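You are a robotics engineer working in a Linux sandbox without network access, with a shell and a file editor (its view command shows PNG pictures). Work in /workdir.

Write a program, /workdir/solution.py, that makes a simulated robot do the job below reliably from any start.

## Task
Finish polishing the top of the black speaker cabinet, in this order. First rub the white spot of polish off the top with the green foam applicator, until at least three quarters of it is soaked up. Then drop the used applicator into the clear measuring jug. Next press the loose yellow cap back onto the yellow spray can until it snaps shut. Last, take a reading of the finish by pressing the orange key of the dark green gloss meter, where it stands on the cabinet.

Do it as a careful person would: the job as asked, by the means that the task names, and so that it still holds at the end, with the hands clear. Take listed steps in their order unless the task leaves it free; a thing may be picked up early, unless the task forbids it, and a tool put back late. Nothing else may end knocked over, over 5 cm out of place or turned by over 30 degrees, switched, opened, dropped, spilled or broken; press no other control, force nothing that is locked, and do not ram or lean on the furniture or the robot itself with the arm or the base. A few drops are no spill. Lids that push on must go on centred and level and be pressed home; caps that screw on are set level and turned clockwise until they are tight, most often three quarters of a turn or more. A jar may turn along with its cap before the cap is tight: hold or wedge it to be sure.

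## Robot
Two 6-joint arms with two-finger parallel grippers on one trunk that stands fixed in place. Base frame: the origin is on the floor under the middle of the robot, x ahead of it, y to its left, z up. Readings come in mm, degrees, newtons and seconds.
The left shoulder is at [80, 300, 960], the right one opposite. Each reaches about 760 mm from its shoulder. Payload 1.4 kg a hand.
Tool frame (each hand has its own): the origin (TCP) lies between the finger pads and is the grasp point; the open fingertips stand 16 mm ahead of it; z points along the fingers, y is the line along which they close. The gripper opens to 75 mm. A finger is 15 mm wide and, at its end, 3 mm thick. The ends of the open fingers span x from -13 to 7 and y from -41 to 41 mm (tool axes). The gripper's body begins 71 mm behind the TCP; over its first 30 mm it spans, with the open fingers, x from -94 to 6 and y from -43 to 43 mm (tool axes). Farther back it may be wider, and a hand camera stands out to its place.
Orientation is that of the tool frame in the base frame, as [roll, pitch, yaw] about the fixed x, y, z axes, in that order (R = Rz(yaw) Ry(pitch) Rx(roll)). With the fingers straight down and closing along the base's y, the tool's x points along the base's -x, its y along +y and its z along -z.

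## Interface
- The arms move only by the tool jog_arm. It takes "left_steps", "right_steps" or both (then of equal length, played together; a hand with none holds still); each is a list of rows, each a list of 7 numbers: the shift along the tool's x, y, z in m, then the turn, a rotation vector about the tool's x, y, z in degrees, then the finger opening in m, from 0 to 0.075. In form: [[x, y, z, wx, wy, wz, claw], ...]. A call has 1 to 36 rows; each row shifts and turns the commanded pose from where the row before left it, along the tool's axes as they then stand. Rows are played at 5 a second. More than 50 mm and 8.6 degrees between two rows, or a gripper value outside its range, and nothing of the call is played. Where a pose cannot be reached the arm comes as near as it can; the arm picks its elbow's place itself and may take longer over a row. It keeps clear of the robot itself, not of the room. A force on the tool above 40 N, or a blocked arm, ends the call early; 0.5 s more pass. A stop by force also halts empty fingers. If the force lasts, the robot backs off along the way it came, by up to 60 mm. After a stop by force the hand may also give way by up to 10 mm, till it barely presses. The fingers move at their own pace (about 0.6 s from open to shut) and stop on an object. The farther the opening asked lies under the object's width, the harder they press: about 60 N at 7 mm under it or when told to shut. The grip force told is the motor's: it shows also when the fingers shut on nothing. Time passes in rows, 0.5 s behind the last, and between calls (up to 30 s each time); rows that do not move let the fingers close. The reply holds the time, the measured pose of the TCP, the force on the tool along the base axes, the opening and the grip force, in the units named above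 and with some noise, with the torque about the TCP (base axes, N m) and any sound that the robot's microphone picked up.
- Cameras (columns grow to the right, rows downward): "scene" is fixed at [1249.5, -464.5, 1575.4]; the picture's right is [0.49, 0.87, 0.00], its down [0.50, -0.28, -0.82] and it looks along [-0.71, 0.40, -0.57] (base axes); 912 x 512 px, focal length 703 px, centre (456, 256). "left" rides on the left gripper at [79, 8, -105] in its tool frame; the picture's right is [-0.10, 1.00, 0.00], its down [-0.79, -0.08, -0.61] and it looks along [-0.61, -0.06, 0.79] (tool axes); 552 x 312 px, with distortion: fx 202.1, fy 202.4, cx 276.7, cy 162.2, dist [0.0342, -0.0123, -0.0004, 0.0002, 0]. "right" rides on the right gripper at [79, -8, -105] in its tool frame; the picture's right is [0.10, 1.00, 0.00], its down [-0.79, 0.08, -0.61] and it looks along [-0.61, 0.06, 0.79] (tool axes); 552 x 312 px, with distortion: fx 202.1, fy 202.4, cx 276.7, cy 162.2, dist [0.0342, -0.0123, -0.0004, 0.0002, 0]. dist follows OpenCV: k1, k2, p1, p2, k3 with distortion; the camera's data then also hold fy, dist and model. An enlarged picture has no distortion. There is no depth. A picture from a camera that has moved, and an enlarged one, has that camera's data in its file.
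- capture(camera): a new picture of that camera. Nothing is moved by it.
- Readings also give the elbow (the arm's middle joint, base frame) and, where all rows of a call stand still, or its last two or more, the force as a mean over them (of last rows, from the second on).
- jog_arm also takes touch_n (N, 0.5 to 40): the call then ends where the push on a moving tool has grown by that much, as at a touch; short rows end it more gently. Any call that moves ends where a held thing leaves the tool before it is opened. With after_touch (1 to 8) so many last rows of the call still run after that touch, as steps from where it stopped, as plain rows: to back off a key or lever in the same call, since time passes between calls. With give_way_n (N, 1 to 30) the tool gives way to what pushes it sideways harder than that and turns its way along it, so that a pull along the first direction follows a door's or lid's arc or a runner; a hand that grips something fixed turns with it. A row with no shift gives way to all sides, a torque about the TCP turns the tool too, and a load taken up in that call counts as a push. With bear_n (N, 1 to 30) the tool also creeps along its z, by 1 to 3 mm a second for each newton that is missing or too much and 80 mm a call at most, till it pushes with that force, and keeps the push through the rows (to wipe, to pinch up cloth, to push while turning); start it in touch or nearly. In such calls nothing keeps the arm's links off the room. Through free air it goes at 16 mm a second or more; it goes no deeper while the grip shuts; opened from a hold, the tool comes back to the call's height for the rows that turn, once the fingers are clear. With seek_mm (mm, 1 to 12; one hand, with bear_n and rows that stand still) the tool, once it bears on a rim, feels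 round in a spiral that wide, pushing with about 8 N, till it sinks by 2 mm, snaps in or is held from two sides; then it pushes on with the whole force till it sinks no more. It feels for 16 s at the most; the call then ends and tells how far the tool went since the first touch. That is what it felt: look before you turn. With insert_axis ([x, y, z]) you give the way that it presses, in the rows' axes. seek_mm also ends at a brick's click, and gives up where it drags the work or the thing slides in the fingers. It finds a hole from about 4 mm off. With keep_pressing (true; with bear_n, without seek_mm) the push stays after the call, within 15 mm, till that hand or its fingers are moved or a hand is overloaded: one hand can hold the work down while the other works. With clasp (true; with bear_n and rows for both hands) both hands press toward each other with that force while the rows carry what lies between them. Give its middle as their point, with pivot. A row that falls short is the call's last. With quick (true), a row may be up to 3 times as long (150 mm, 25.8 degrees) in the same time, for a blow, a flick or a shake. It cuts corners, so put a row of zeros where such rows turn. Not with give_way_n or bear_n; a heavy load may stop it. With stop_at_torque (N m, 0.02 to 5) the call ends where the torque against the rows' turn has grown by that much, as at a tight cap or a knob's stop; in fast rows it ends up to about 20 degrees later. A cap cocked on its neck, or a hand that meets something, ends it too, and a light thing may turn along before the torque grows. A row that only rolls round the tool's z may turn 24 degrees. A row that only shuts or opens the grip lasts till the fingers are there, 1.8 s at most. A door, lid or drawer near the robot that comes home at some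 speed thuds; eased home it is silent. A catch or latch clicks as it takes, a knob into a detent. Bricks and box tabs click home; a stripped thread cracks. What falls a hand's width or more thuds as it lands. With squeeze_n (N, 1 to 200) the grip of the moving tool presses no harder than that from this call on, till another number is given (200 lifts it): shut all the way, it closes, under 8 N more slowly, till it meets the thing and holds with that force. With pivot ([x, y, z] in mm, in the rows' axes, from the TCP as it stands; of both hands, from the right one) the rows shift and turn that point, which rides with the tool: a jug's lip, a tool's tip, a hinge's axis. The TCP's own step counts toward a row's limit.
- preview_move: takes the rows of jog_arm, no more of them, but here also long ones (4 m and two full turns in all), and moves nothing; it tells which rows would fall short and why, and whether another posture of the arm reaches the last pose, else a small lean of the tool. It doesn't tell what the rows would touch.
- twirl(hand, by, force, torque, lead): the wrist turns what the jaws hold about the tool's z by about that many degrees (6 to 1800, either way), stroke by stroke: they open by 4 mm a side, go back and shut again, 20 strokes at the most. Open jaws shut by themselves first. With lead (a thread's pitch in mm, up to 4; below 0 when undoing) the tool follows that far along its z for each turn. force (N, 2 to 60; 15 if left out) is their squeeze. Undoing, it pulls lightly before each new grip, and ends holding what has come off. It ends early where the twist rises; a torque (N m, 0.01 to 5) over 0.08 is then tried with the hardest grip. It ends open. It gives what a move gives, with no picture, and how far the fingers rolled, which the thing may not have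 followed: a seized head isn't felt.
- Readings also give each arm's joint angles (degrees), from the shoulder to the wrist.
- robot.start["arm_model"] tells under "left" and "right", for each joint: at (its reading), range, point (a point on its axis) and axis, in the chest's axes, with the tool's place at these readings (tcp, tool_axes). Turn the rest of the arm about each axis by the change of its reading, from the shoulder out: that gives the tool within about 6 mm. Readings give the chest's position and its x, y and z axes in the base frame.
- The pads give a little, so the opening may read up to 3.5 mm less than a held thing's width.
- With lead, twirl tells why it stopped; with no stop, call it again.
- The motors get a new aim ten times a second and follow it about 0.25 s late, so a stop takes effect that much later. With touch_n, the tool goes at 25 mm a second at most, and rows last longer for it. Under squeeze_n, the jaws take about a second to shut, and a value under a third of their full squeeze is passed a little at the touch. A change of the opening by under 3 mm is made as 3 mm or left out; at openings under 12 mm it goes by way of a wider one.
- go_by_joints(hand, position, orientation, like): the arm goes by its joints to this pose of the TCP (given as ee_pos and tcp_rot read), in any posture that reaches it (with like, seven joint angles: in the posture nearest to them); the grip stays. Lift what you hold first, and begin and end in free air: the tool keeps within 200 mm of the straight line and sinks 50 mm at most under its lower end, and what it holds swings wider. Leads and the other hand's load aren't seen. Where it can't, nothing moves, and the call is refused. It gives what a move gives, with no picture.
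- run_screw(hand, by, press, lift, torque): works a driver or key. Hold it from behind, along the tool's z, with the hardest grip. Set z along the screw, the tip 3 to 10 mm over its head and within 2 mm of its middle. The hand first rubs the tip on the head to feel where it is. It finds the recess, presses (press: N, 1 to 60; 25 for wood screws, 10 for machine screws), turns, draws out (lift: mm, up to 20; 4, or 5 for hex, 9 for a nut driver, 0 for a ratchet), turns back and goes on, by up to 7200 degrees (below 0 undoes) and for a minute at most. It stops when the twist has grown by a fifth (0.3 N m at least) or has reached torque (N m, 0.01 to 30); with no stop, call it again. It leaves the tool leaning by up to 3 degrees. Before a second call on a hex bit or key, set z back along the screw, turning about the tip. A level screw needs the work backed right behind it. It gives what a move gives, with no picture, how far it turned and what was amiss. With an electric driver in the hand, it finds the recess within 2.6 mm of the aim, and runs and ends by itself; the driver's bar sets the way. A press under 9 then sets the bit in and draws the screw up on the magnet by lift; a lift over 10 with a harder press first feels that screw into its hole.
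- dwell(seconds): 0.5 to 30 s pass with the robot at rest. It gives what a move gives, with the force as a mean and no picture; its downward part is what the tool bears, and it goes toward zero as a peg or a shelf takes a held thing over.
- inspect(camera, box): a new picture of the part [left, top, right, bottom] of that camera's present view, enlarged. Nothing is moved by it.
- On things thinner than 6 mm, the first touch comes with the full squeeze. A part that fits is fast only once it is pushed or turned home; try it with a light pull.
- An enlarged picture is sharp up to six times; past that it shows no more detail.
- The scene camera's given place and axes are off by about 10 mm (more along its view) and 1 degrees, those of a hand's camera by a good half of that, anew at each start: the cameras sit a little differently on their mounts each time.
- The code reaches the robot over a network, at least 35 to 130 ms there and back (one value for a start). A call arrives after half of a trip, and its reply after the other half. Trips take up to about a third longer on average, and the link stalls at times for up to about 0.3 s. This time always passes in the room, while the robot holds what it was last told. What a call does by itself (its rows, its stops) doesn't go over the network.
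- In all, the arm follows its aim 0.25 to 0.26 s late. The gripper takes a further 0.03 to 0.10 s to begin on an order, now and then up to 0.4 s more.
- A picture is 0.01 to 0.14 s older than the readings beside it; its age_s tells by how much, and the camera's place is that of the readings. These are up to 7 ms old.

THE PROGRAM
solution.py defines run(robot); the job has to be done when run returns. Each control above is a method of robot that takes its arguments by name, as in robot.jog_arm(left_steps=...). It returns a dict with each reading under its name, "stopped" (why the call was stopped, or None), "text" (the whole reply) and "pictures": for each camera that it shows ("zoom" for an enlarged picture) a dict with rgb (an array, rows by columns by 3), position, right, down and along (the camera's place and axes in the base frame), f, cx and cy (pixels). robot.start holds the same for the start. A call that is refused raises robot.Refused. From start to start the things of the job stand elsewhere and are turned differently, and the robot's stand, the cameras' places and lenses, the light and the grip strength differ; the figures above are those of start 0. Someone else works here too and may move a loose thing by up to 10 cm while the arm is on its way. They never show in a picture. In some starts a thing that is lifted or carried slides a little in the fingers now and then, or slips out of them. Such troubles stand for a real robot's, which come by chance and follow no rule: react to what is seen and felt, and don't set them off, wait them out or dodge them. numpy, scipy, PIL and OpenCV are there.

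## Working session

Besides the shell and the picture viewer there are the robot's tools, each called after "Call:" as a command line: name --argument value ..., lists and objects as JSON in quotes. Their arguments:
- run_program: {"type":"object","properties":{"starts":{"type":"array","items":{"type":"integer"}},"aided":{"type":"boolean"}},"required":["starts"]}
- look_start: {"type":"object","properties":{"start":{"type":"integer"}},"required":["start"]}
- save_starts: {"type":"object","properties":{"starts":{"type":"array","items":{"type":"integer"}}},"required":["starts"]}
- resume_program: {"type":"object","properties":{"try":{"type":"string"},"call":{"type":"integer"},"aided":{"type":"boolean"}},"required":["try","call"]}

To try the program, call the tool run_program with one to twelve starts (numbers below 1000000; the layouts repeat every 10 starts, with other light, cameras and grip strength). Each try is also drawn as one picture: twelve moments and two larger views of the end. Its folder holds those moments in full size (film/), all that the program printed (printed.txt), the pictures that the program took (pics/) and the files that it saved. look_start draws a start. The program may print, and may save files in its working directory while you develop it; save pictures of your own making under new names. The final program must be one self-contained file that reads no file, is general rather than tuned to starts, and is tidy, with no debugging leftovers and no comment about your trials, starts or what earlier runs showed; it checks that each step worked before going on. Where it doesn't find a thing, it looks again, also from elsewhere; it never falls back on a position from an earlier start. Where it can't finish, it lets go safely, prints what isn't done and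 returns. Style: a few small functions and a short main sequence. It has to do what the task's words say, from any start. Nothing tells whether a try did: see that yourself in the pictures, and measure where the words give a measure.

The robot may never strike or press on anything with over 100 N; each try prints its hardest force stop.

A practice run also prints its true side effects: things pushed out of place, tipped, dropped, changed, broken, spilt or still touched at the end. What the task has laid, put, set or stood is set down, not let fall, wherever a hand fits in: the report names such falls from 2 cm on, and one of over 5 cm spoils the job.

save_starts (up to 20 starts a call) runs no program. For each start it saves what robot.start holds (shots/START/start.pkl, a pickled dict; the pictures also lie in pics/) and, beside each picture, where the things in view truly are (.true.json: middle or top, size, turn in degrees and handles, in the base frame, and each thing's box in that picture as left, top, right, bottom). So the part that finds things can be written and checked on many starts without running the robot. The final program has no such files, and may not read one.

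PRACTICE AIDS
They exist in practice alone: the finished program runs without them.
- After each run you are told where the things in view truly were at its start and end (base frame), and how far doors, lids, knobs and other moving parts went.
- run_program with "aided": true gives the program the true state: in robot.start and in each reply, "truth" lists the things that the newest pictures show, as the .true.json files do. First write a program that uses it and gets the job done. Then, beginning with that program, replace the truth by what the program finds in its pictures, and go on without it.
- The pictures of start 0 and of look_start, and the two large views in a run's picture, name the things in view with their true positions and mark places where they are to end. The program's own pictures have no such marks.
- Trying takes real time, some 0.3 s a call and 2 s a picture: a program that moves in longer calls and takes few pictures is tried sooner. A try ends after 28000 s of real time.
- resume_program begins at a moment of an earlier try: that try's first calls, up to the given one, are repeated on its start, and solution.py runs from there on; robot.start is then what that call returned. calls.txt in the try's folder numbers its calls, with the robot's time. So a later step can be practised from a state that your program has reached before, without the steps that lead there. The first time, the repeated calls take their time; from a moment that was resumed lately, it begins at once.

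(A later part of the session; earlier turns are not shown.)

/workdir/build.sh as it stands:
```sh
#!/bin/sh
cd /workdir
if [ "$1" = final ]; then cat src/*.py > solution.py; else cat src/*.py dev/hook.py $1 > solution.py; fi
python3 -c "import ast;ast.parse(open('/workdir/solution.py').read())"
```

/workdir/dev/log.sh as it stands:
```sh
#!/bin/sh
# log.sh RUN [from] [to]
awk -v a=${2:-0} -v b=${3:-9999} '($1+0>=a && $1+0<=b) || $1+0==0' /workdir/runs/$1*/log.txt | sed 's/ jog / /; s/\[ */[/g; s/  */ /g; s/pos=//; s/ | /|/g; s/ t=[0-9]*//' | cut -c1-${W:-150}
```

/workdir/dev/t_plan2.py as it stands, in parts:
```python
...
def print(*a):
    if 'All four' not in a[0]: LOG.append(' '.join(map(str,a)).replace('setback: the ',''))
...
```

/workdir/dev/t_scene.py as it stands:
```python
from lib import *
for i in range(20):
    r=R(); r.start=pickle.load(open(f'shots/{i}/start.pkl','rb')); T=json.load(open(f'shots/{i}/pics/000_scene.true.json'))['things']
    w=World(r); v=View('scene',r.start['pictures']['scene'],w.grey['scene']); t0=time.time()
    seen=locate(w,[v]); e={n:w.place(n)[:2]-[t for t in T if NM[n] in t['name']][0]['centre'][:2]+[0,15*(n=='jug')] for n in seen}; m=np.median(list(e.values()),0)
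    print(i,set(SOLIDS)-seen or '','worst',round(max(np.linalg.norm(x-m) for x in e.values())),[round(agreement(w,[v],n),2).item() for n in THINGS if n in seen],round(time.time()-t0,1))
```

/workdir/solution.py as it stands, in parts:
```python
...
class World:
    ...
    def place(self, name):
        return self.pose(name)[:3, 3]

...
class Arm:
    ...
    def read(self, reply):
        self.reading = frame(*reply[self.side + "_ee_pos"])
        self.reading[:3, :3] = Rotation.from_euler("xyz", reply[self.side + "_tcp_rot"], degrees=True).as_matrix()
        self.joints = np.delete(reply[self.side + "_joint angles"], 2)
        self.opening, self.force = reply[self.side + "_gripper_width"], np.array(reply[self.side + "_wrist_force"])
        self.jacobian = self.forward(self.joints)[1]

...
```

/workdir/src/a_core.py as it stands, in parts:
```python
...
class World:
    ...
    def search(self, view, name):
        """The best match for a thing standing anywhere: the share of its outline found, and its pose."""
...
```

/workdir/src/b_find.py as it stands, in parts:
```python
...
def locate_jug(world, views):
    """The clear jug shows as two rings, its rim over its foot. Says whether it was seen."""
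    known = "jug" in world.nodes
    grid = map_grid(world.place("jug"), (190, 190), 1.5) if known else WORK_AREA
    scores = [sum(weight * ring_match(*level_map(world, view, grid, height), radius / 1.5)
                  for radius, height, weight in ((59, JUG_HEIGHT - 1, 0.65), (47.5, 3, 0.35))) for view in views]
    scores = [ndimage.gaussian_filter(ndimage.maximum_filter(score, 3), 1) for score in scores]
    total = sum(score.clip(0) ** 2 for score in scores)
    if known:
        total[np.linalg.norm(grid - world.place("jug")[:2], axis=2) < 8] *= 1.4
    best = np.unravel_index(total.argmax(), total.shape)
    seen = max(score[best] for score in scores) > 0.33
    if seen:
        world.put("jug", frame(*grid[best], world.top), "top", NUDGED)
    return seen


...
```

```bash
cd /workdir && python3 - <<'EOF'
def sub(path, old, new):
    s = open(path).read(); assert s.count(old) == 1, (path, old, s.count(old)); open(path, 'w').write(s.replace(old, new))
B = 'src/b_find.py'
sub(B, '''    total = sum(score.clip(0) ** 2 for score in scores)
    if known:
        total[np.linalg.norm(grid - world.place("jug")[:2], axis=2) < 8] *= 1.4
    best = np.unravel_index(total.argmax(), total.shape)
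    seen = max(score[best] for score in scores) > 0.33
''', '''    expected = np.linalg.norm(grid - (world.place("jug")[:2] if known else np.inf), axis=2) < 8
    total = sum(score.clip(0) ** 2 for score in scores) * np.where(expected, 1.4, 1)
    best = np.unravel_index(total.argmax(), total.shape)
    seen = max(score[best] for score in scores) > (0.24 if expected[best] else 0.33)
''')
sub(B, '''"""The clear jug shows as two rings, its rim over its foot. Says whether it was seen."""''',
       '''"""Says whether the clear jug shows, as two rings: its rim over its foot. Where it is expected, less will do."""''')
EOF
./build.sh; python3 dev/t_scene.py 2>&1 | tail -4 | cut -c1-200; ./build.sh final; awk 'length>120{print FNR": "length}' solution.py; diff final_023.py solution.py
```

```text
16  worst 4 [1.0, 0.74, 1.0, 0.79, 1.0] 1.2
17  worst 2 [1.0, 1.0, 1.0, 0.89, 1.0] 1.2
18  worst 7 [1.0, 1.0, 1.0, 0.9, 1.0] 1.2
19  worst 7 [1.0, 0.99, 1.0, 0.86, 1.0] 1.1
677c677
<     """The clear jug shows as two rings, its rim over its foot. Says whether it was seen."""
---
>     """Says whether the clear jug shows, as two rings: its rim over its foot. Where it is expected, less will do."""
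683,685c683,684
<     total = sum(score.clip(0) ** 2 for score in scores)
<     if known:
<         total[np.linalg.norm(grid - world.place("jug")[:2], axis=2) < 8] *= 1.4
---
>     expected = np.linalg.norm(grid - (world.place("jug")[:2] if known else np.inf), axis=2) < 8
>     total = sum(score.clip(0) ** 2 for score in scores) * np.where(expected, 1.4, 1)
687c686
<     seen = max(score[best] for score in scores) > 0.33
---
>     seen = max(score[best] for score in scores) > (0.24 if expected[best] else 0.33)
```

Call:
run_program --starts '[271820,281831,291842,301853,311864,321875,331886,341897,351908,361919,371926,381938]'

```text
start 271820: the program ran to its end; ended at 177 s after 156 calls; force stops 0; side effects: none; picture: runs/025_start271820/film.png
truly, at the start (base frame, mm): green foam applicator middle [546.0, 131.0, 767.0]; measuring jug middle [540.0, 265.0, 823.0], turned 90.0 degrees; furniture polish can middle [498.0, -219.0, 847.0], turned -78.0 degrees; orange meter key middle [573.0, -130.0, 816.0], slid to -0.0 (shut 0.0, open 3.0); masking disc middle [543.0, 378.0, 747.0], turned 127.0 degrees; lid middle [600.0, -240.0, 776.0], turned 90.0 degrees; masking disc middle [542.0, 171.0, 747.0], turned 90.0 degrees; gloss meter middle [540.0, -130.0, 781.0], turned 90.0 degrees; masked speaker cabinet middle [542.0, 255.0, 584.0], turned 90.0 degrees; masking disc middle [543.0, 584.0, 747.0], turned 164.0 degrees
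truly, at the end (base frame, mm): green foam applicator middle [551.0, 258.0, 802.0]; measuring jug middle [540.0, 265.0, 823.0], turned 90.0 degrees; furniture polish can middle [497.0, -220.0, 847.0], turned -78.0 degrees; orange meter key middle [573.0, -130.0, 816.0], slid to -0.0 (shut 0.0, open 3.0); lid middle [497.0, -220.0, 940.0], turned 73.0 degrees; gloss meter middle [540.0, -130.0, 781.0], turned 90.0 degrees; masking disc middle [543.0, 171.0, 747.0], turned 90.0 degrees; masking disc middle [543.0, 378.0, 747.0], turned 127.0 degrees; masking disc middle [543.0, 584.0, 747.0], turned 164.0 degrees
truly, parts that move: orange meter key slides from 0 (shut) to 3 (open) mm: -0 at the start, -0 to 3 on the way, -0 at the end
All four steps are done.

start 281831: the program ran to its end; ended at 172 s after 145 calls; force stops 0; side effects: none; picture: runs/025_start281831/film.png
truly, at the start (base frame, mm): green foam applicator middle [540.0, 220.0, 767.0]; measuring jug middle [540.0, 365.0, 823.0], turned 90.0 degrees; furniture polish can middle [466.0, -117.0, 847.0], turned -106.0 degrees; orange meter key middle [573.0, -30.0, 816.0], slid to -0.0 (shut 0.0, open 3.0); masking disc middle [542.0, 271.0, 747.0], turned 90.0 degrees; masking disc middle [543.0, 478.0, 747.0], turned 127.0 degrees; lid middle [600.0, -140.0, 776.0], turned 90.0 degrees; gloss meter middle [540.0, -30.0, 781.0], turned 90.0 degrees; masked speaker cabinet middle [542.0, 355.0, 584.0], turned 90.0 degrees; masking disc middle [543.0, 684.0, 747.0], turned 164.0 degrees
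truly, at the end (base frame, mm): green foam applicator middle [529.0, 346.0, 802.0]; measuring jug middle [540.0, 365.0, 823.0], turned 90.0 degrees; furniture polish can middle [466.0, -117.0, 847.0], turned -107.0 degrees; orange meter key middle [573.0, -30.0, 816.0], slid to -0.0 (shut 0.0, open 3.0); lid middle [466.0, -117.0, 940.0], turned 91.0 degrees; gloss meter middle [540.0, -30.0, 781.0], turned 90.0 degrees; masking disc middle [543.0, 271.0, 747.0], turned 90.0 degrees; masking disc middle [543.0, 478.0, 747.0], turned 127.0 degrees
truly, parts that move: orange meter key slides from 0 (shut) to 3 (open) mm: -0 at the start, -0 to 3 on the way, -0 at the end
All four steps are done.

start 291842: the program ran to its end; ended at 176 s after 154 calls; force stops 0; side effects: none; picture: runs/025_start291842/film.png
truly, at the start (base frame, mm): green foam applicator middle [533.0, 127.0, 767.0]; measuring jug middle [540.0, 265.0, 823.0], turned 90.0 degrees; furniture polish can middle [476.0, -214.0, 847.0], turned -1.0 degrees; orange meter key middle [573.0, -130.0, 816.0], slid to -0.0 (shut 0.0, open 3.0); masking disc middle [543.0, 378.0, 747.0], turned 127.0 degrees; lid middle [600.0, -240.0, 776.0], turned 90.0 degrees; masking disc middle [542.0, 171.0, 747.0], turned 90.0 degrees; gloss meter middle [540.0, -130.0, 781.0], turned 90.0 degrees; masked speaker cabinet middle [542.0, 255.0, 584.0], turned 90.0 degrees; masking disc middle [543.0, 584.0, 747.0], turned 164.0 degrees
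truly, at the end (base frame, mm): green foam applicator middle [536.0, 251.0, 802.0]; measuring jug middle [540.0, 265.0, 823.0], turned 90.0 degrees; furniture polish can middle [477.0, -213.0, 847.0], turned -3.0 degrees; orange meter key middle [573.0, -130.0, 816.0], slid to -0.0 (shut 0.0, open 3.0); lid middle [477.0, -213.0, 940.0], turned 73.0 degrees; gloss meter middle [540.0, -130.0, 781.0], turned 90.0 degrees; masking disc middle [543.0, 171.0, 747.0], turned 90.0 degrees; masking disc middle [543.0, 378.0, 747.0], turned 127.0 degrees; masking disc middle [543.0, 584.0, 747.0], turned 164.0 degrees
truly, parts that move: orange meter key slides from 0 (shut) to 3 (open) mm: -0 at the start, -0 to 3 on the way, -0 at the end
All four steps are done.

start 301853: the program ran to its end; ended at 185 s after 165 calls; force stops 0; side effects: none; picture: runs/025_start301853/film.png
truly, at the start (base frame, mm): green foam applicator middle [590.0, 120.0, 767.0]; measuring jug middle [590.0, 265.0, 823.0], turned 90.0 degrees; furniture polish can middle [511.0, -203.0, 847.0], turned -103.0 degrees; orange meter key middle [623.0, -130.0, 816.0], slid to -0.0 (shut 0.0, open 3.0); masking disc middle [593.0, 378.0, 747.0], turned 127.0 degrees; masking disc middle [592.0, 171.0, 747.0], turned 90.0 degrees; gloss meter middle [590.0, -130.0, 781.0], turned 90.0 degrees; lid middle [650.0, -240.0, 776.0], turned 90.0 degrees; masked speaker cabinet middle [592.0, 255.0, 584.0], turned 90.0 degrees; masking disc middle [593.0, 584.0, 747.0], turned 164.0 degrees
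truly, at the end (base frame, mm): green foam applicator middle [603.0, 254.0, 802.0]; measuring jug middle [590.0, 265.0, 823.0], turned 90.0 degrees; furniture polish can middle [512.0, -204.0, 847.0], turned -103.0 degrees; orange meter key middle [623.0, -130.0, 816.0], slid to -0.0 (shut 0.0, open 3.0); lid middle [512.0, -204.0, 940.0], turned 85.0 degrees; gloss meter middle [590.0, -130.0, 781.0], turned 90.0 degrees; masking disc middle [592.0, 171.0, 747.0], turned 90.0 degrees; masking disc middle [593.0, 378.0, 747.0], turned 127.0 degrees; masking disc middle [593.0, 584.0, 747.0], turned 164.0 degrees
truly, parts that move: orange meter key slides from 0 (shut) to 3 (open) mm: -0 at the start, -0 to 3 on the way, -0 at the end
All four steps are done.

start 311864: the program ran to its end; ended at 177 s after 153 calls; force stops 0; side effects: none; picture: runs/025_start311864/film.png
truly, at the start (base frame, mm): green foam applicator middle [540.0, 170.0, 767.0]; measuring jug middle [540.0, 315.0, 823.0], turned 90.0 degrees; furniture polish can middle [501.0, -167.0, 847.0], turned 98.0 degrees; orange meter key middle [573.0, -80.0, 816.0], slid to -0.0 (shut 0.0, open 3.0); masking disc middle [542.0, 221.0, 747.0], turned 90.0 degrees; masking disc middle [543.0, 428.0, 747.0], turned 127.0 degrees; lid middle [600.0, -190.0, 776.0], turned 90.0 degrees; gloss meter middle [540.0, -80.0, 781.0], turned 90.0 degrees; masked speaker cabinet middle [542.0, 305.0, 584.0], turned 90.0 degrees; masking disc middle [543.0, 634.0, 747.0], turned 164.0 degrees
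truly, at the end (base frame, mm): green foam applicator middle [537.0, 287.0, 802.0]; measuring jug middle [540.0, 315.0, 823.0], turned 90.0 degrees; furniture polish can middle [500.0, -168.0, 847.0], turned 98.0 degrees; orange meter key middle [573.0, -80.0, 816.0], slid to -0.0 (shut 0.0, open 3.0); lid middle [500.0, -168.0, 940.0], turned 76.0 degrees; gloss meter middle [540.0, -80.0, 781.0], turned 90.0 degrees; masking disc middle [542.0, 221.0, 747.0], turned 90.0 degrees; masking disc middle [543.0, 428.0, 747.0], turned 127.0 degrees
truly, parts that move: orange meter key slides from 0 (shut) to 3 (open) mm: -0 at the start, -0 to 3 on the way, -0 at the end
All four steps are done.

start 321875: the program ran to its end; ended at 174 s after 154 calls; force stops 0; side effects: none; picture: runs/025_start321875/film.png
truly, at the start (base frame, mm): green foam applicator middle [540.0, 170.0, 767.0]; measuring jug middle [540.0, 315.0, 823.0], turned 90.0 degrees; furniture polish can middle [504.0, -184.0, 847.0], turned -32.0 degrees; orange meter key middle [573.0, -80.0, 816.0], slid to -0.0 (shut 0.0, open 3.0); masking disc middle [542.0, 221.0, 747.0], turned 90.0 degrees; masking disc middle [543.0, 428.0, 747.0], turned 127.0 degrees; lid middle [600.0, -190.0, 776.0], turned 90.0 degrees; gloss meter middle [540.0, -80.0, 781.0], turned 90.0 degrees; masked speaker cabinet middle [542.0, 305.0, 584.0], turned 90.0 degrees; masking disc middle [543.0, 634.0, 747.0], turned 164.0 degrees
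truly, at the end (base frame, mm): green foam applicator middle [539.0, 293.0, 802.0]; measuring jug middle [540.0, 315.0, 823.0], turned 90.0 degrees; furniture polish can middle [503.0, -185.0, 847.0], turned -32.0 degrees; orange meter key middle [573.0, -80.0, 816.0], slid to -0.0 (shut 0.0, open 3.0); lid middle [503.0, -185.0, 940.0], turned 70.0 degrees; gloss meter middle [540.0, -80.0, 781.0], turned 90.0 degrees; masking disc middle [543.0, 221.0, 747.0], turned 90.0 degrees; masking disc middle [543.0, 428.0, 747.0], turned 127.0 degrees
truly, parts that move: orange meter key slides from 0 (shut) to 3 (open) mm: -0 at the start, -0 to 3 on the way, -0 at the end
All four steps are done.

start 331886: the program ran to its end; ended at 184 s after 158 calls; force stops 0; side effects: none; picture: runs/025_start331886/film.png
truly, at the start (base frame, mm): green foam applicator middle [490.0, 120.0, 767.0]; measuring jug middle [490.0, 265.0, 823.0], turned 90.0 degrees; furniture polish can middle [409.0, -261.0, 847.0], turned -86.0 degrees; orange meter key middle [523.0, -130.0, 816.0], slid to -0.0 (shut 0.0, open 3.0); lid middle [550.0, -240.0, 776.0], turned 90.0 degrees; gloss meter middle [490.0, -130.0, 781.0], turned 90.0 degrees; masking disc middle [493.0, 378.0, 747.0], turned 127.0 degrees; masking disc middle [492.0, 171.0, 747.0], turned 90.0 degrees; masked speaker cabinet middle [492.0, 255.0, 584.0], turned 90.0 degrees; masking disc middle [493.0, 584.0, 747.0], turned 164.0 degrees
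truly, at the end (base frame, mm): green foam applicator middle [492.0, 248.0, 802.0]; measuring jug middle [490.0, 265.0, 823.0], turned 90.0 degrees; furniture polish can middle [410.0, -262.0, 847.0], turned -86.0 degrees; orange meter key middle [523.0, -130.0, 816.0], slid to -0.0 (shut 0.0, open 3.0); lid middle [410.0, -262.0, 940.0], turned 115.0 degrees; gloss meter middle [490.0, -130.0, 781.0], turned 90.0 degrees; masking disc middle [492.0, 171.0, 747.0], turned 90.0 degrees; masking disc middle [493.0, 378.0, 747.0], turned 127.0 degrees; masking disc middle [493.0, 584.0, 747.0], turned 164.0 degrees
truly, parts that move: orange meter key slides from 0 (shut) to 3 (open) mm: -0 at the start, -0 to 3 on the way, -0 at the end
All four steps are done.

start 341897: the program ran to its end; ended at 177 s after 151 calls; force stops 0; side effects: none; picture: runs/025_start341897/film.png
truly, at the start (base frame, mm): green foam applicator middle [540.0, 220.0, 767.0]; measuring jug middle [540.0, 365.0, 823.0], turned 90.0 degrees; furniture polish can middle [480.0, -104.0, 847.0], turned -8.0 degrees; orange meter key middle [573.0, -30.0, 816.0], slid to -0.0 (shut 0.0, open 3.0); masking disc middle [542.0, 271.0, 747.0], turned 90.0 degrees; masking disc middle [543.0, 478.0, 747.0], turned 127.0 degrees; lid middle [600.0, -140.0, 776.0], turned 90.0 degrees; gloss meter middle [540.0, -30.0, 781.0], turned 90.0 degrees; masked speaker cabinet middle [542.0, 355.0, 584.0], turned 90.0 degrees; masking disc middle [543.0, 684.0, 747.0], turned 164.0 degrees
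truly, at the end (base frame, mm): green foam applicator middle [535.0, 348.0, 802.0]; measuring jug middle [540.0, 365.0, 823.0], turned 90.0 degrees; furniture polish can middle [480.0, -104.0, 847.0], turned -7.0 degrees; orange meter key middle [573.0, -30.0, 816.0], slid to -0.0 (shut 0.0, open 3.0); lid middle [480.0, -104.0, 940.0], turned 99.0 degrees; gloss meter middle [540.0, -30.0, 781.0], turned 90.0 degrees; masking disc middle [543.0, 271.0, 747.0], turned 90.0 degrees; masking disc middle [543.0, 478.0, 747.0], turned 127.0 degrees
truly, parts that move: orange meter key slides from 0 (shut) to 3 (open) mm: -0 at the start, -0 to 3 on the way, -0 at the end
All four steps are done.

start 351908: the program ran to its end; ended at 180 s after 153 calls; force stops 0; side effects: none; picture: runs/025_start351908/film.png
truly, at the start (base frame, mm): green foam applicator middle [590.0, 170.0, 767.0]; measuring jug middle [590.0, 315.0, 823.0], turned 90.0 degrees; furniture polish can middle [537.0, -201.0, 847.0], turned 145.0 degrees; orange meter key middle [623.0, -80.0, 816.0], slid to -0.0 (shut 0.0, open 3.0); masking disc middle [592.0, 221.0, 747.0], turned 90.0 degrees; masking disc middle [593.0, 428.0, 747.0], turned 127.0 degrees; lid middle [650.0, -190.0, 776.0], turned 90.0 degrees; gloss meter middle [590.0, -80.0, 781.0], turned 90.0 degrees; masked speaker cabinet middle [592.0, 305.0, 584.0], turned 90.0 degrees; masking disc middle [593.0, 634.0, 747.0], turned 164.0 degrees
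truly, at the end (base frame, mm): green foam applicator middle [589.0, 302.0, 802.0]; measuring jug middle [590.0, 315.0, 823.0], turned 90.0 degrees; furniture polish can middle [538.0, -201.0, 847.0], turned 143.0 degrees; orange meter key middle [623.0, -80.0, 816.0], slid to -0.0 (shut 0.0, open 3.0); lid middle [538.0, -201.0, 940.0], turned 66.0 degrees; gloss meter middle [590.0, -80.0, 781.0], turned 90.0 degrees; masking disc middle [593.0, 221.0, 747.0], turned 90.0 degrees; masking disc middle [593.0, 428.0, 747.0], turned 127.0 degrees
truly, parts that move: orange meter key slides from 0 (shut) to 3 (open) mm: -0 at the start, -0 to 3 on the way, -0 at the end
All four steps are done.

start 361919: the program ran to its end; ended at 183 s after 162 calls; force stops 0; side effects: none; picture: runs/025_start361919/film.png
truly, at the start (base frame, mm): green foam applicator middle [540.0, 170.0, 767.0]; measuring jug middle [540.0, 315.0, 823.0], turned 90.0 degrees; furniture polish can middle [462.0, -159.0, 847.0], turned 20.0 degrees; orange meter key middle [573.0, -80.0, 816.0], slid to -0.0 (shut 0.0, open 3.0); masking disc middle [542.0, 221.0, 747.0], turned 90.0 degrees; masking disc middle [543.0, 428.0, 747.0], turned 127.0 degrees; lid middle [600.0, -190.0, 776.0], turned 90.0 degrees; gloss meter middle [540.0, -80.0, 781.0], turned 90.0 degrees; masked speaker cabinet middle [542.0, 305.0, 584.0], turned 90.0 degrees; masking disc middle [543.0, 634.0, 747.0], turned 164.0 degrees
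truly, at the end (base frame, mm): green foam applicator middle [530.0, 297.0, 802.0]; measuring jug middle [540.0, 315.0, 823.0], turned 90.0 degrees; furniture polish can middle [462.0, -159.0, 847.0], turned 20.0 degrees; orange meter key middle [573.0, -80.0, 816.0], slid to -0.0 (shut 0.0, open 3.0); lid middle [462.0, -159.0, 940.0], turned 93.0 degrees; gloss meter middle [540.0, -80.0, 781.0], turned 90.0 degrees; masking disc middle [543.0, 221.0, 747.0], turned 90.0 degrees; masking disc middle [543.0, 428.0, 747.0], turned 127.0 degrees
truly, parts that move: orange meter key slides from 0 (shut) to 3 (open) mm: -0 at the start, -0 to 3 on the way, -0 at the end
All four steps are done.

start 371926: the program ran to its end; ended at 167 s after 147 calls; force stops 0; side effects: none; picture: runs/025_start371926/film.png
truly, at the start (base frame, mm): green foam applicator middle [490.0, 120.0, 767.0]; measuring jug middle [490.0, 265.0, 823.0], turned 90.0 degrees; furniture polish can middle [409.0, -261.0, 847.0], turned -86.0 degrees; orange meter key middle [523.0, -130.0, 816.0], slid to -0.0 (shut 0.0, open 3.0); lid middle [550.0, -240.0, 776.0], turned 90.0 degrees; gloss meter middle [490.0, -130.0, 781.0], turned 90.0 degrees; masking disc middle [493.0, 378.0, 747.0], turned 127.0 degrees; masking disc middle [492.0, 171.0, 747.0], turned 90.0 degrees; masked speaker cabinet middle [492.0, 255.0, 584.0], turned 90.0 degrees; masking disc middle [493.0, 584.0, 747.0], turned 164.0 degrees
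truly, at the end (base frame, mm): green foam applicator middle [488.0, 250.0, 802.0]; measuring jug middle [490.0, 265.0, 823.0], turned 90.0 degrees; furniture polish can middle [409.0, -261.0, 847.0], turned -86.0 degrees; orange meter key middle [523.0, -130.0, 816.0], slid to -0.0 (shut 0.0, open 3.0); lid middle [409.0, -261.0, 940.0], turned 117.0 degrees; gloss meter middle [490.0, -130.0, 781.0], turned 90.0 degrees; masking disc middle [493.0, 171.0, 747.0], turned 90.0 degrees; masking disc middle [493.0, 378.0, 747.0], turned 127.0 degrees; masking disc middle [493.0, 584.0, 747.0], turned 164.0 degrees
truly, parts that move: orange meter key slides from 0 (shut) to 3 (open) mm: -0 at the start, -0 to 3 on the way, -0 at the end
All four steps are done.

start 381938: the program ran to its end; ended at 255 s after 192 calls; force stops 0; side effects: none; picture: runs/025_start381938/film.png
truly, at the start (base frame, mm): green foam applicator middle [590.0, 170.0, 767.0]; measuring jug middle [590.0, 315.0, 823.0], turned 90.0 degrees; furniture polish can middle [537.0, -201.0, 847.0], turned 145.0 degrees; orange meter key middle [623.0, -80.0, 816.0], slid to -0.0 (shut 0.0, open 3.0); masking disc middle [592.0, 221.0, 747.0], turned 90.0 degrees; masking disc middle [593.0, 428.0, 747.0], turned 127.0 degrees; lid middle [650.0, -190.0, 776.0], turned 90.0 degrees; gloss meter middle [590.0, -80.0, 781.0], turned 90.0 degrees; masked speaker cabinet middle [592.0, 305.0, 584.0], turned 90.0 degrees; masking disc middle [593.0, 634.0, 747.0], turned 164.0 degrees
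truly, at the end (base frame, mm): green foam applicator middle [578.0, 296.0, 802.0]; measuring jug middle [590.0, 315.0, 823.0], turned 90.0 degrees; furniture polish can middle [536.0, -200.0, 847.0], turned 147.0 degrees; orange meter key middle [623.0, -80.0, 816.0], slid to -0.0 (shut 0.0, open 3.0); masking disc middle [593.0, 221.0, 747.0], turned 90.0 degrees; masking disc middle [593.0, 428.0, 747.0], turned 127.0 degrees; lid middle [645.0, -196.0, 776.0], turned 96.0 degrees; gloss meter middle [590.0, -80.0, 781.0], turned 90.0 degrees
truly, parts that move: orange meter key slides from 0 (shut) to 3 (open) mm: -0 at the start, -0 to -0 on the way, -0 at the end
Setback: the cap did not snap shut
Setback: the right arm has no room to stand back
Setback: the right arm has no room to stand back
Setback: the right arm has no room to stand back
Setback: the right arm has no room to stand back
Setback: the right arm has no room to stand back
Setback: the right arm has no room to stand back
Setback: the right arm has no room to stand back
Stopped, as the right arm has no room to stand back. Not done: cap the can; take the reading.
```

```bash
cd /workdir && cp solution.py final_025.py; d=runs/025_start381938; sed -n 105,175p $d/calls.txt | awk '{printf "%s %s %s; ", $1,$2,substr($4,1,3)}'; echo; ls $d/pics/*.png | sed 's/.*\///; s/_zoom.png//' | tail -32 | tr '\n' ' '; ./build.sh
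```

```text
105 141.6 jog; 106 141.7 ins; 107 141.9 ins; 108 142.1 ins; 109 142.3 ins; 110 144.6 jog; 111 145.5 jog; 112 145.7 ins; 113 145.8 ins; 114 146.0 ins; 115 146.2 ins; 116 148.2 jog; 117 149.0 jog; 118 149.9 jog; 119 150.9 jog; 120 152.0 jog; 121 153.1 jog; 122 154.1 jog; 123 155.3 jog; 124 156.4 jog; 125 157.6 jog; 126 158.6 jog; 127 159.7 jog; 128 160.7 jog; 129 161.9 jog; 130 163.0 jog; 131 164.1 jog; 132 165.1 jog; 133 166.7 jog; 134 168.8 dwe; 135 169.7 jog; 136 170.9 jog; 137 171.8 jog; 138 173.2 jog; 139 175.5 dwe; 140 176.3 jog; 141 177.2 jog; 142 178.1 jog; 143 178.9 jog; 144 181.1 jog; 145 183.3 dwe; 146 184.2 jog; 147 185.1 jog; 148 185.9 jog; 149 189.1 jog; 150 191.3 dwe; 151 192.2 jog; 152 193.0 jog; 153 193.9 jog; 154 196.7 jog; 155 198.9 dwe; 156 199.8 jog; 157 200.7 jog; 158 201.6 jog; 159 204.1 jog; 160 206.3 dwe; 161 207.2 jog; 162 208.1 jog; 163 208.9 jog; 164 209.8 jog; 165 213.3 jog; 166 215.5 dwe; 167 216.4 jog; 168 217.3 jog; 169 218.2 jog; 170 222.6 jog; 171 224.8 dwe; 172 225.7 jog; 173 226.6 jog; 174 227.5 jog; 175 228.3 jog; 
068 069 070 071 079 080 081 082 089 090 091 092 100 101 102 103 109 110 111 112 116 117 118 119 126 127 128 129 132 133 134 135 
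```

View /workdir/runs/025_start381938/film.png

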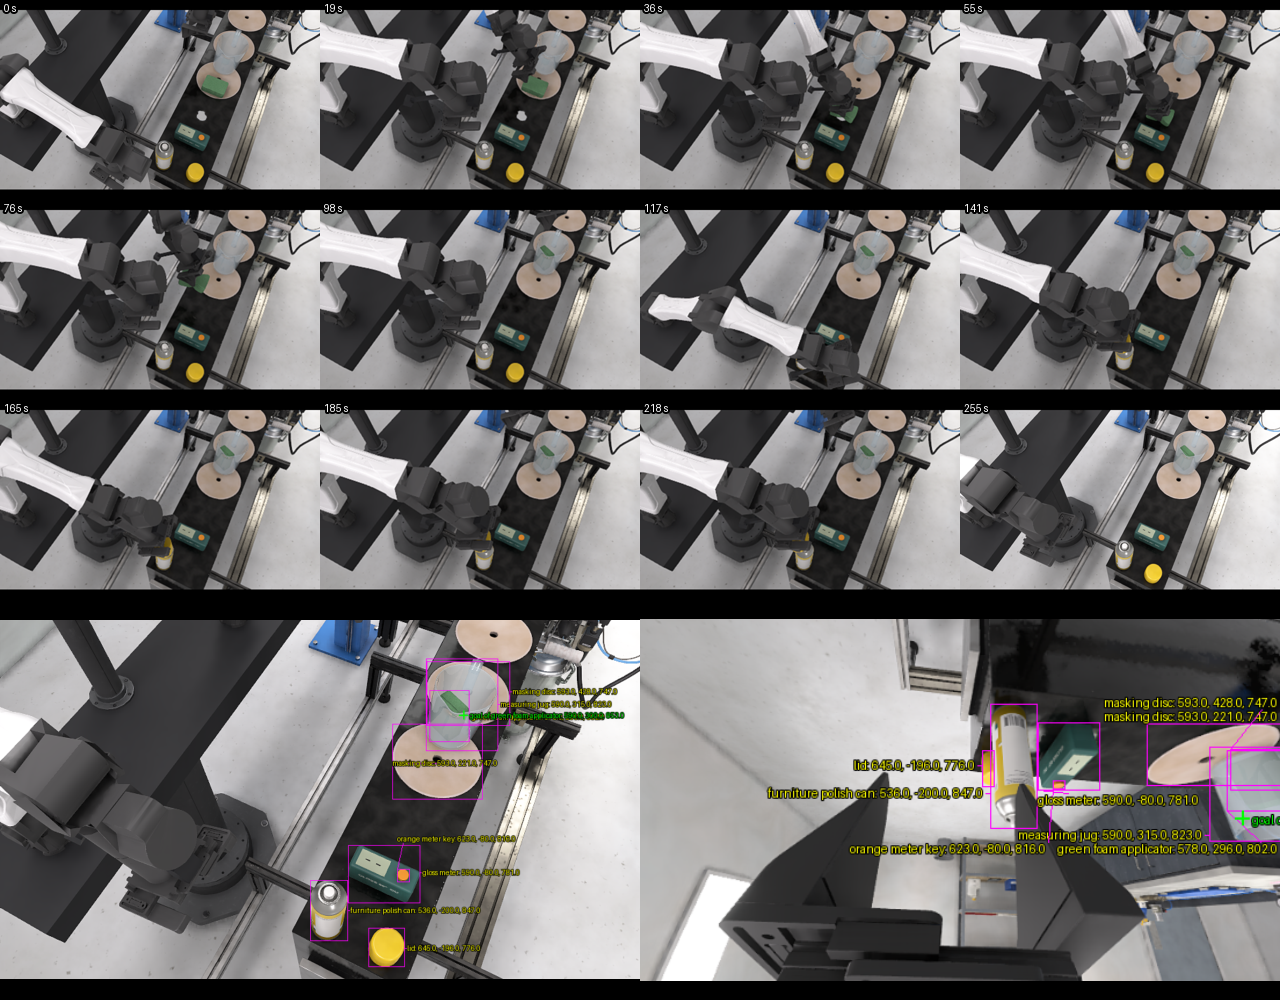

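Call:
run_program --starts '[381938]' --aided true

```text
start 381938: the program ran to its end; ended at 206 s after 164 calls; force stops 0; side effects: none; picture: runs/026_start381938/film.png
truly, at the start (base frame, mm): green foam applicator middle [590.0, 170.0, 767.0]; measuring jug middle [590.0, 315.0, 823.0], turned 90.0 degrees; furniture polish can middle [537.0, -201.0, 847.0], turned 145.0 degrees; orange meter key middle [623.0, -80.0, 816.0], slid to -0.0 (shut 0.0, open 3.0); masking disc middle [592.0, 221.0, 747.0], turned 90.0 degrees; masking disc middle [593.0, 428.0, 747.0], turned 127.0 degrees; lid middle [650.0, -190.0, 776.0], turned 90.0 degrees; gloss meter middle [590.0, -80.0, 781.0], turned 90.0 degrees; masked speaker cabinet middle [592.0, 305.0, 584.0], turned 90.0 degrees; masking disc middle [593.0, 634.0, 747.0], turned 164.0 degrees
truly, at the end (base frame, mm): green foam applicator middle [589.0, 301.0, 802.0]; measuring jug middle [590.0, 315.0, 823.0], turned 90.0 degrees; furniture polish can middle [538.0, -201.0, 847.0], turned 145.0 degrees; orange meter key middle [623.0, -80.0, 816.0], slid to -0.0 (shut 0.0, open 3.0); lid middle [538.0, -201.0, 940.0], turned 67.0 degrees; gloss meter middle [590.0, -80.0, 781.0], turned 90.0 degrees; masking disc middle [593.0, 221.0, 747.0], turned 90.0 degrees; masking disc middle [593.0, 428.0, 747.0], turned 127.0 degrees
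truly, parts that move: orange meter key slides from 0 (shut) to 3 (open) mm: -0 at the start, -0 to 3 on the way, -0 at the end
All four steps are done.
```

```bash
cd /workdir && python3 - <<'EOF'
import cv2,numpy as np
d='runs/025_start381938/pics/'
ims=[cv2.resize(cv2.imread(d+f'{n:03d}_zoom.png'),(640,360),interpolation=cv2.INTER_AREA) for n in (118,119,128,129,134,135)]
cv2.imwrite('dev/a.jpg',np.vstack([np.hstack(ims[i:i+2]) for i in (0,2,4)]))
EOF
sed -n 92,106p runs/025_start381938/calls.txt | awk '{printf "%s %s %s; ", $1,$2,substr($4,1,3)}'; echo; n=$(grep -n "set_on_can" runs/026_start381938/log.txt | head -1 | cut -d: -f2 | awk '{print $1}'); W=200 dev/log.sh 026_start381938 $((n-1)) $((n+42)) | sed 's/app[^|]*|met[^|]*|key[^|]*|//; s/|jug.*//; s/<cap_can//; s/<set_on_can//' | cut -c1-110
cat > solution.py <<'EOF'
import numpy as np, cv2
def run(robot):
    s = robot.start
    print(s['text'][:900])
    r = robot.capture(camera='right')
    for t in r['truth']:
        if 'lid' in t['name'] or 'can' in t['name']: print(t)
    cv2.imwrite('hand.png', robot.inspect(camera='right', box=[150, 60, 400, 202])['pictures']['zoom']['rgb'][..., ::-1])
    r = robot.inspect(camera='scene', box=[400, 290, 620, 414])
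    cv2.imwrite('scene.png', r['pictures']['zoom']['rgb'][..., ::-1])
EOF
```

```text
92 129.0 ins; 93 129.2 ins; 94 129.4 ins; 95 133.4 jog; 96 135.3 jog; 97 135.4 ins; 98 135.7 ins; 99 135.8 ins; 100 136.0 ins; 101 138.1 jog; 102 139.0 jog; 103 139.8 jog; 104 140.7 jog; 105 141.6 jog; 106 141.7 ins; 
101 LOOK can 0.28 [-3,-8,8]|cap 0.98 [4,-4,3]
102 r n=9 follow<travel [594.9 -201.5 1001.6] F=[3.7 1. -0.8] w=52.5 g=14.6 
103 r n=6 follow<travel [527.6 -207.7 1008.7] F=[6. 0.7 2.8] w=52.5 g=15.0 
107 LOOK can 0.88 [-1,-7,7]|cap 1.00 [9,-3,3]
108 r n=3 settle [526.2 -203.2 987.3] F=[5.2 0.2 2.3] w=53.4 g=19.9 
109 r n=1 settle [526.6 -204.2 987.9] F=[6.4 0.9 3. ] w=55.5 g=20.3 
113 LOOK can 0.85 [-1,-7,7]|cap 0.98 [5,-5,3]
114 r n=2 settle [528.7 -203.5 968.8] F=[0.9 0.5 0.3] w=55.5 g=20.4 
115 r n=1 settle [528.6 -203.5 968.7] F=[0.1 -0.9 -1.1] w=55.5 g=19.8 
116 r n=1 settle [530.3 -203.5 969.9] F=[4.7 0.7 1.1] w=55.5 g=20.7 
120 LOOK can 0.85 [-2,-7,7]|cap 0.96 [3,-4,4]
121 r n=2 settle [530.7 -203.6 953.7] F=[4.8 1.7 1.2] w=55.5 g=20.3 
122 r n=1 settle [531.4 -204.8 952.3] F=[-3.7 -0.3 -0.9] w=55.5 g=20.1 
123 r n=2 set_grip {'squeeze_n': 45} [531.4 -205. 952.5] F=[0.2 0.7 0.3] w=55.3 g=44.4 
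124 r n=2 pressing [529.7 -205.6 949.2] F=[2. 0.6 0.5] w=55.3 g=45.0 
125 r n=2 pressing [529.4 -205. 947.6] F=[2.7 2. 4. ] w=55.3 g=45.0 
126 r n=2 pressing [529.2 -203.2 946.6] F=[-5.2 -1. 3.4] w=55.3 g=44.9 
127 r n=2 pressing [529.4 -204.9 946.2] F=[-0.6 1.1 6.8] w=55.3 g=44.6 
128 r n=2 pressing [529.3 -204.7 945.5] F=[-1. 0.9 9.7] w=55.3 g=44.1 
129 r n=2 pressing [528.9 -204.9 945.1] F=[-2. 0.2 12.2] w=55.3 g=45.0 
130 r n=2 pressing [528.9 -205.1 944.2] F=[-4.6 -0.7 13.1] w=55.3 g=44.9 
131 r n=2 pressing [528. -205. 943.4] F=[-3.8 -0.6 14.7] w=55.3 g=45.1 
132 r n=2 pressing [527.7 -205.3 942.2] F=[-4.2 -0.1 16.5] w=55.3 g=44.8 
133 r n=2 pressing [527.4 -205.1 941.3] F=[-2.5 0. 20.8] w=55.3 g=44.9 
134 r n=2 pressing [527.2 -205.2 936.8] F=[-4.4 0.1 20. ] w=55.3 g=44.7 
135 r n=2 pressing [525.8 -205.2 933.5] F=[-2.6 0.5 23.3] w=55.2 g=44.8 
136 r n=2 pressing [526.2 -205.3 931.9] F=[-6.8 1.7 24.3] w=55.2 g=45.1 
137 r n=2 pressing [526.5 -205. 931.5] F=[-2.9 -0.6 28.7] w=55.2 g=44.3 
138 r n=2 pressing [534.9 -202.6 944.3] F=[0.6 -0.3 5.5] w=55.3 g=45.0 STOP stopped in row 2 (right hand): the
139 r n=2 set_grip [533.1 -202.8 939.1] F=[-0.4 -0.4 1.5] w=75.0 g=0.1 
140 r n=4 cap_can [511.5 -207.8 1004.4] F=[-0.4 0.3 -3.2] w=75.0 g=0.1 
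141 r n=2 set_grip<take_reading {'squeeze_n': 20} [512.1 -208.3 1008.7] F=[-0.3 -0.6 -1. ] w=0.0 g=0.1 
142 r n=6 follow<travel<close_in [556.9 -104. 1010.2] F=[-9.9 -4.1 -5.5] w=0.0 g=0.1 
143 r n=9 follow<travel<close_in [611.8 -83. 894.3] F=[-9.8 -3.7 -0.7] w=0.0 g=0.0 
real time 420
```

View /workdir/dev/a.jpg

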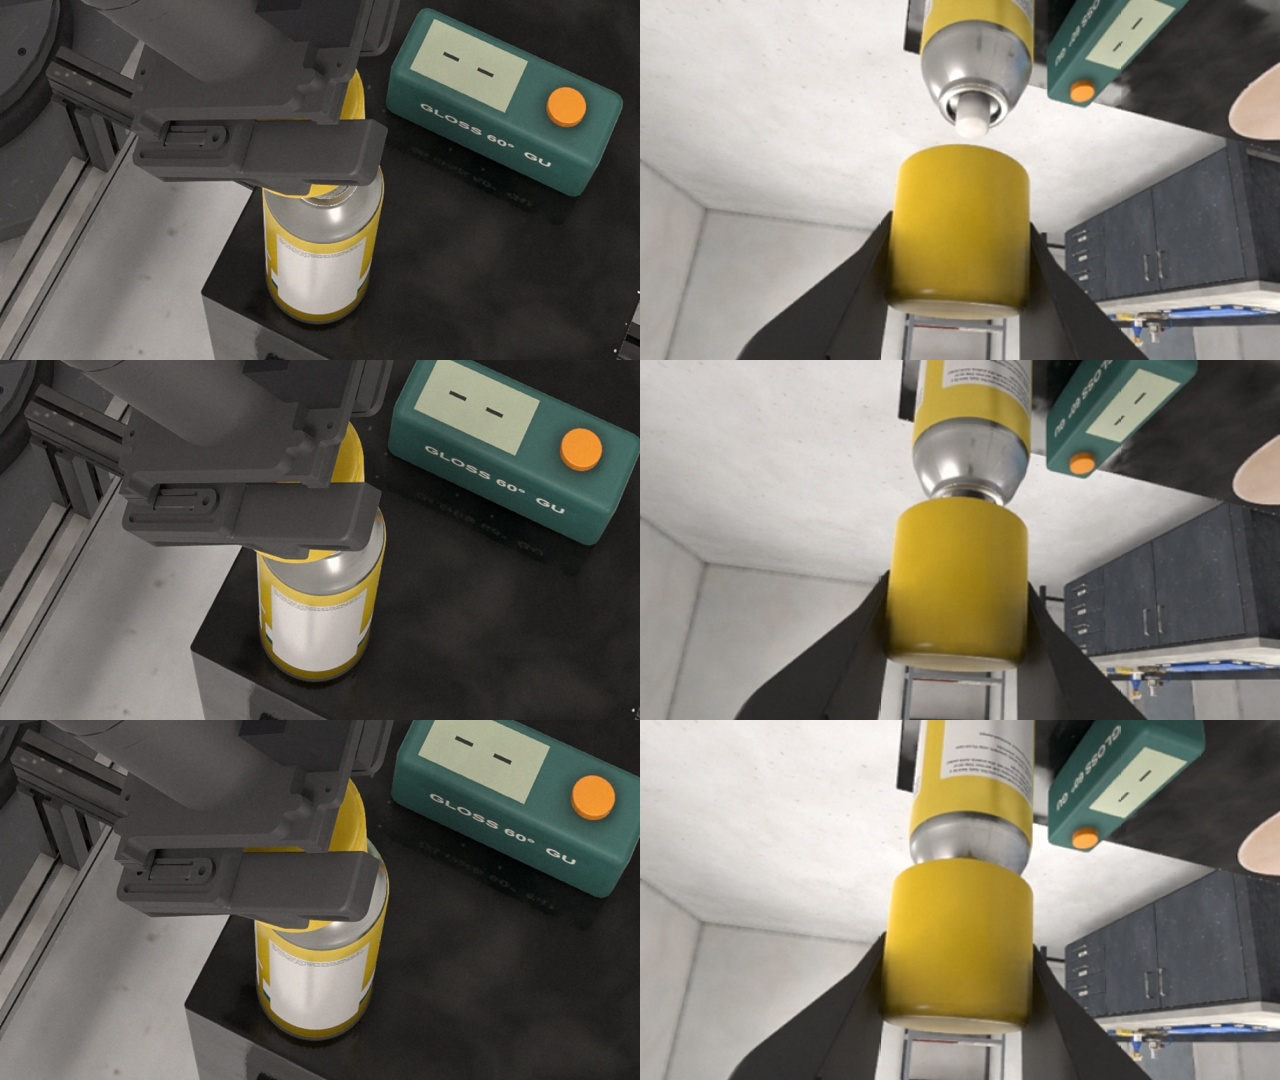

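Call:
resume_program --try "025_start381938" --call 132 --aided true

```text
start 381938: the program ran to its end; ended at 166 s after 3 calls; force stops 0; side effects: aerosol/cap is still touched; picture: runs/027_start381938/film.png
truly, at the start (base frame, mm): green foam applicator middle [590.0, 170.0, 767.0]; measuring jug middle [590.0, 315.0, 823.0], turned 90.0 degrees; furniture polish can middle [537.0, -201.0, 847.0], turned 145.0 degrees; orange meter key middle [623.0, -80.0, 816.0], slid to -0.0 (shut 0.0, open 3.0); masking disc middle [592.0, 221.0, 747.0], turned 90.0 degrees; masking disc middle [593.0, 428.0, 747.0], turned 127.0 degrees; lid middle [650.0, -190.0, 776.0], turned 90.0 degrees; gloss meter middle [590.0, -80.0, 781.0], turned 90.0 degrees; masked speaker cabinet middle [592.0, 305.0, 584.0], turned 90.0 degrees; masking disc middle [593.0, 634.0, 747.0], turned 164.0 degrees
truly, at the end (base frame, mm): green foam applicator middle [578.0, 296.0, 802.0]; measuring jug middle [590.0, 315.0, 823.0], turned 90.0 degrees; furniture polish can middle [537.0, -201.0, 847.0], turned 145.0 degrees; orange meter key middle [623.0, -80.0, 816.0], slid to -0.0 (shut 0.0, open 3.0); lid middle [531.0, -203.0, 941.0], turned 68.0 degrees; gloss meter middle [590.0, -80.0, 781.0], turned 90.0 degrees; masking disc middle [593.0, 221.0, 747.0], turned 90.0 degrees; masking disc middle [593.0, 428.0, 747.0], turned 127.0 degrees
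truly, parts that move: orange meter key slides from 0 (shut) to 3 (open) mm: -0 at the start, -0 to -0 on the way, -0 at the end
clock: 165.1
left_ee_pos: [418.2, 303.9, 1000.8]
left_tcp_rot: [177.2, 24.3, 177.2]
left_wrist_force: [1.8, -0.2, -0.1]
left_wrist_torque: [0.02, -0.03, -0.01]
left_gripper_width: 75.0
left_finger_force: 0.1
left_joint angles: [0.5, 5.9, 0.0, 94.4, 55.4, 91.8, -2.2]
left_elbow: [107.0, 300.0, 1223.0]
right_ee_pos: [526.3, -204.7, 936.3]
right_tcp_rot: [-177.7, 44.5, -163.5]
right_wrist_force: [-4.4, 0.2, 23.0]
right_wrist_torque: [0.09, 0.43, -0.05]
right_gripper_width: 55.1
right_finger_force: 44.3
right_joint angles: [11.4, 17.1, 0.0, 103.7, 14.7, 88.7, -3.6]
right_elbow: [156.1, -281.0, 1212.0]
right joints allow a turn about the tool's z of: [130.0, -110.0]
chest position: [-0.5, 0.0, 960.1]
chest axes: [[1.0, 0.0, 0.0005], [0.0, 1.0, -0.0002], [-0.0005, 0.0002, 1.0]]
{'name': 'furniture polish can', 'centre': [537.0, -201.0, 847.0], 'size': [57.0, 57.0, 195.0], 'yaw': 145.0, 'tilt': 0, 'foot_top_z': [750.0, 945.0]}
{'name': 'lid', 'centre': [531.0, -203.0, 941.0], 'size': [57.0, 57.0, 52.0], 'yaw': 68.0, 'tilt': 7, 'foot_top_z': [911.0, 972.0]}
```

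```bash
cd /workdir && cp final_025.py solution.py; grep -h "^138 " -A30 runs/026_start381938/texts.txt | grep -i "stopp\|heard" | head -3 | cut -c1-400; cat > dev/capstat.py <<'EOF'
import sys,glob,re,numpy as np
for d in sorted(sum((glob.glob(f'/workdir/runs/{r}_*') for r in sys.argv[1:]),[])):
    try: L=open(d+'/log.txt').read().splitlines()
    except OSError: continue
    p=[i for i,l in enumerate(L) if 'pressing<cap_can' in l]
    if not p: continue
    looks=[(i,l) for i,l in enumerate(L[:p[0]]) if ' LOOK ' in l][-5:]
    out=[]
    for i,l in looks:
        m=[re.search(n+r'\*? \S+ \[(.*?)\]',l) for n in ('can','cap')]
        w=[re.search(r'w=(\S+) g=(\S+)',x) for x in L[:i] if 'w=' in x][-1]
        if all(m): a,b=(np.array(eval(x.group(1))) for x in m); out.append('%-10s w%s'%(','.join(map(str,b-a)),w.group(1)))
        else: out.append('w'+w.group(1))
    F=[float(re.search(r'F=\[\s*\S+\s+\S+\s+([-\d.]+)',L[i]).group(1)) for i in p]
    snap=[k for k,i in enumerate(p) if 'snap' in L[i]]
    print(d.split('/')[-1][:16].ljust(16),'|'.join(out[1:]),' n',len(p),'snap',snap,'Fmax %.0f'%max(F))
EOF
python3 dev/capstat.py 014 015 016 017 020 021 022 026; python3 dev/capstat.py 018 019 | awk '{print $1,$(NF-4),$NF}' | sed 's/.*start//' | tr '\n' ';'
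```

```text
heard: snap
stopped in row 2 (right hand): the arm was blocked; the commanded pose is now the measured one
015_start0       -1,-1,1    w53.2|1,2,1      w53.2|1,1,1      w55.9|0,1,1      w55.9  n 6 snap [4] Fmax 11
015_start11      3,3,-4     w53.0|0,3,1      w53.0|1,1,1      w56.0|1,1,1      w56.0  n 7 snap [5] Fmax 12
015_start13      1,5,12     w52.9|0,1,1      w55.1|-1,0,1     w55.9|0,1,1      w55.9  n 8 snap [6] Fmax 12
015_start16      1,-1,0     w53.2|1,1,0      w53.2|0,0,1      w54.6|0,0,1      w56.2  n 9 snap [7] Fmax 16
015_start2       1,0,0      w52.4|2,3,1      w52.4|1,1,1      w55.5|0,0,1      w55.5  n 10 snap [8] Fmax 20
015_start3       -1,2,0     w53.1|1,3,1      w53.1|0,1,1      w56.1|0,1,1      w55.9  n 8 snap [6] Fmax 13
015_start4       0,0,-1     w52.6|1,2,2      w52.6|1,1,1      w54.0|0,-1,2     w55.4  n 7 snap [5] Fmax 13
015_start6       0,-4,-1    w53.1|1,1,2      w52.9|1,0,1      w55.9|-1,1,0     w55.9  n 8 snap [6] Fmax 13
015_start7       3,5,-3     w53.0|0,2,2      w52.6|1,2,0      w55.8|1,1,1      w55.8  n 9 snap [7] Fmax 15
015_start8       2,-2,-1    w52.5|0,0,0      w55.5|0,0,0      w55.5|1,0,-1     w55.5  n 8 snap [6] Fmax 11
015_start9       1,-1,0     w53.2|0,0,1      w53.2|-1,1,0     w56.3|-1,0,1     w56.3  n 7 snap [5] Fmax 12
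020_start4       16,1,12    w52.9|1,0,1      w52.9|0,0,1      w56.2|0,1,1      w56.2  n 9 snap [7] Fmax 14
020_start8       0,1,2      w52.9|-1,1,1     w52.9|0,1,1      w55.9|0,1,0      w55.9  n 9 snap [7] Fmax 13
021_start1       8,5,-5     w53.0|0,3,2      w53.0|0,2,1      w56.4|1,2,1      w56.4  n 6 snap [4] Fmax 12
021_start3       -2,5,-3    w52.9|-1,4,-2    w52.9|1,1,2      w55.2|1,1,1      w55.9  n 9 snap [7] Fmax 14
021_start5       0,1,0      w52.8|2,0,1      w52.8|0,0,1      w54.5|0,1,0      w55.8  n 8 snap [6] Fmax 12
021_start7       1,3,-1     w52.6|0,3,2      w52.6|1,2,1      w55.4|0,1,1      w55.4  n 10 snap [8] Fmax 20
021_start9       1,1,-1     w52.9|1,3,2      w52.9|0,1,1      w54.4|0,1,1      w55.9  n 6 snap [4] Fmax 12
022_start0       0,1,0      w53.5|1,3,-1     w53.2|0,2,1      w53.9|-1,1,1     w55.9  n 9 snap [7] Fmax 12
022_start2       2,-1,-1    w52.8|2,3,1      w52.8|1,1,1      w55.1|1,0,1      w56.2  n 8 snap [6] Fmax 13
022_start3       1,2,0      w52.6|2,2,0      w52.6|2,3,0      w54.9|2,2,0      w55.8  n 9 snap [7] Fmax 15
022_start5       -1,3,-1    w55.4|1,1,1      w55.4|0,1,1      w55.4|1,0,1      w55.4  n 8 snap [6] Fmax 15
022_start6       6,2,-4     w52.2|0,-1,1     w52.2|1,1,0      w55.2|0,1,1      w55.2  n 8 snap [6] Fmax 10
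022_start9       1,-1,-1    w53.0|1,3,2      w53.0|0,1,1      w56.3|0,1,0      w55.9  n 6 snap [4] Fmax 10
026_start381938  7,4,-5     w52.5|10,4,-4    w52.5|6,2,-4     w55.5|5,3,-3     w55.5  n 15 snap [14] Fmax 29
101 6 10;1015 9 9;202 10 17;304 9 14;35 9 10;405 10 13;43 6 11;506 9 13;607 7 15;708 9 17;809 7 15;910 7 12;123455 7 12;234566 8 11;345677 8 20;456788 11 17;52340 8 11;567899 8 13;61771 6 12;678903 7 12;70022 6 12;789015 7 14;88883 5 11;90914 8 12;
```

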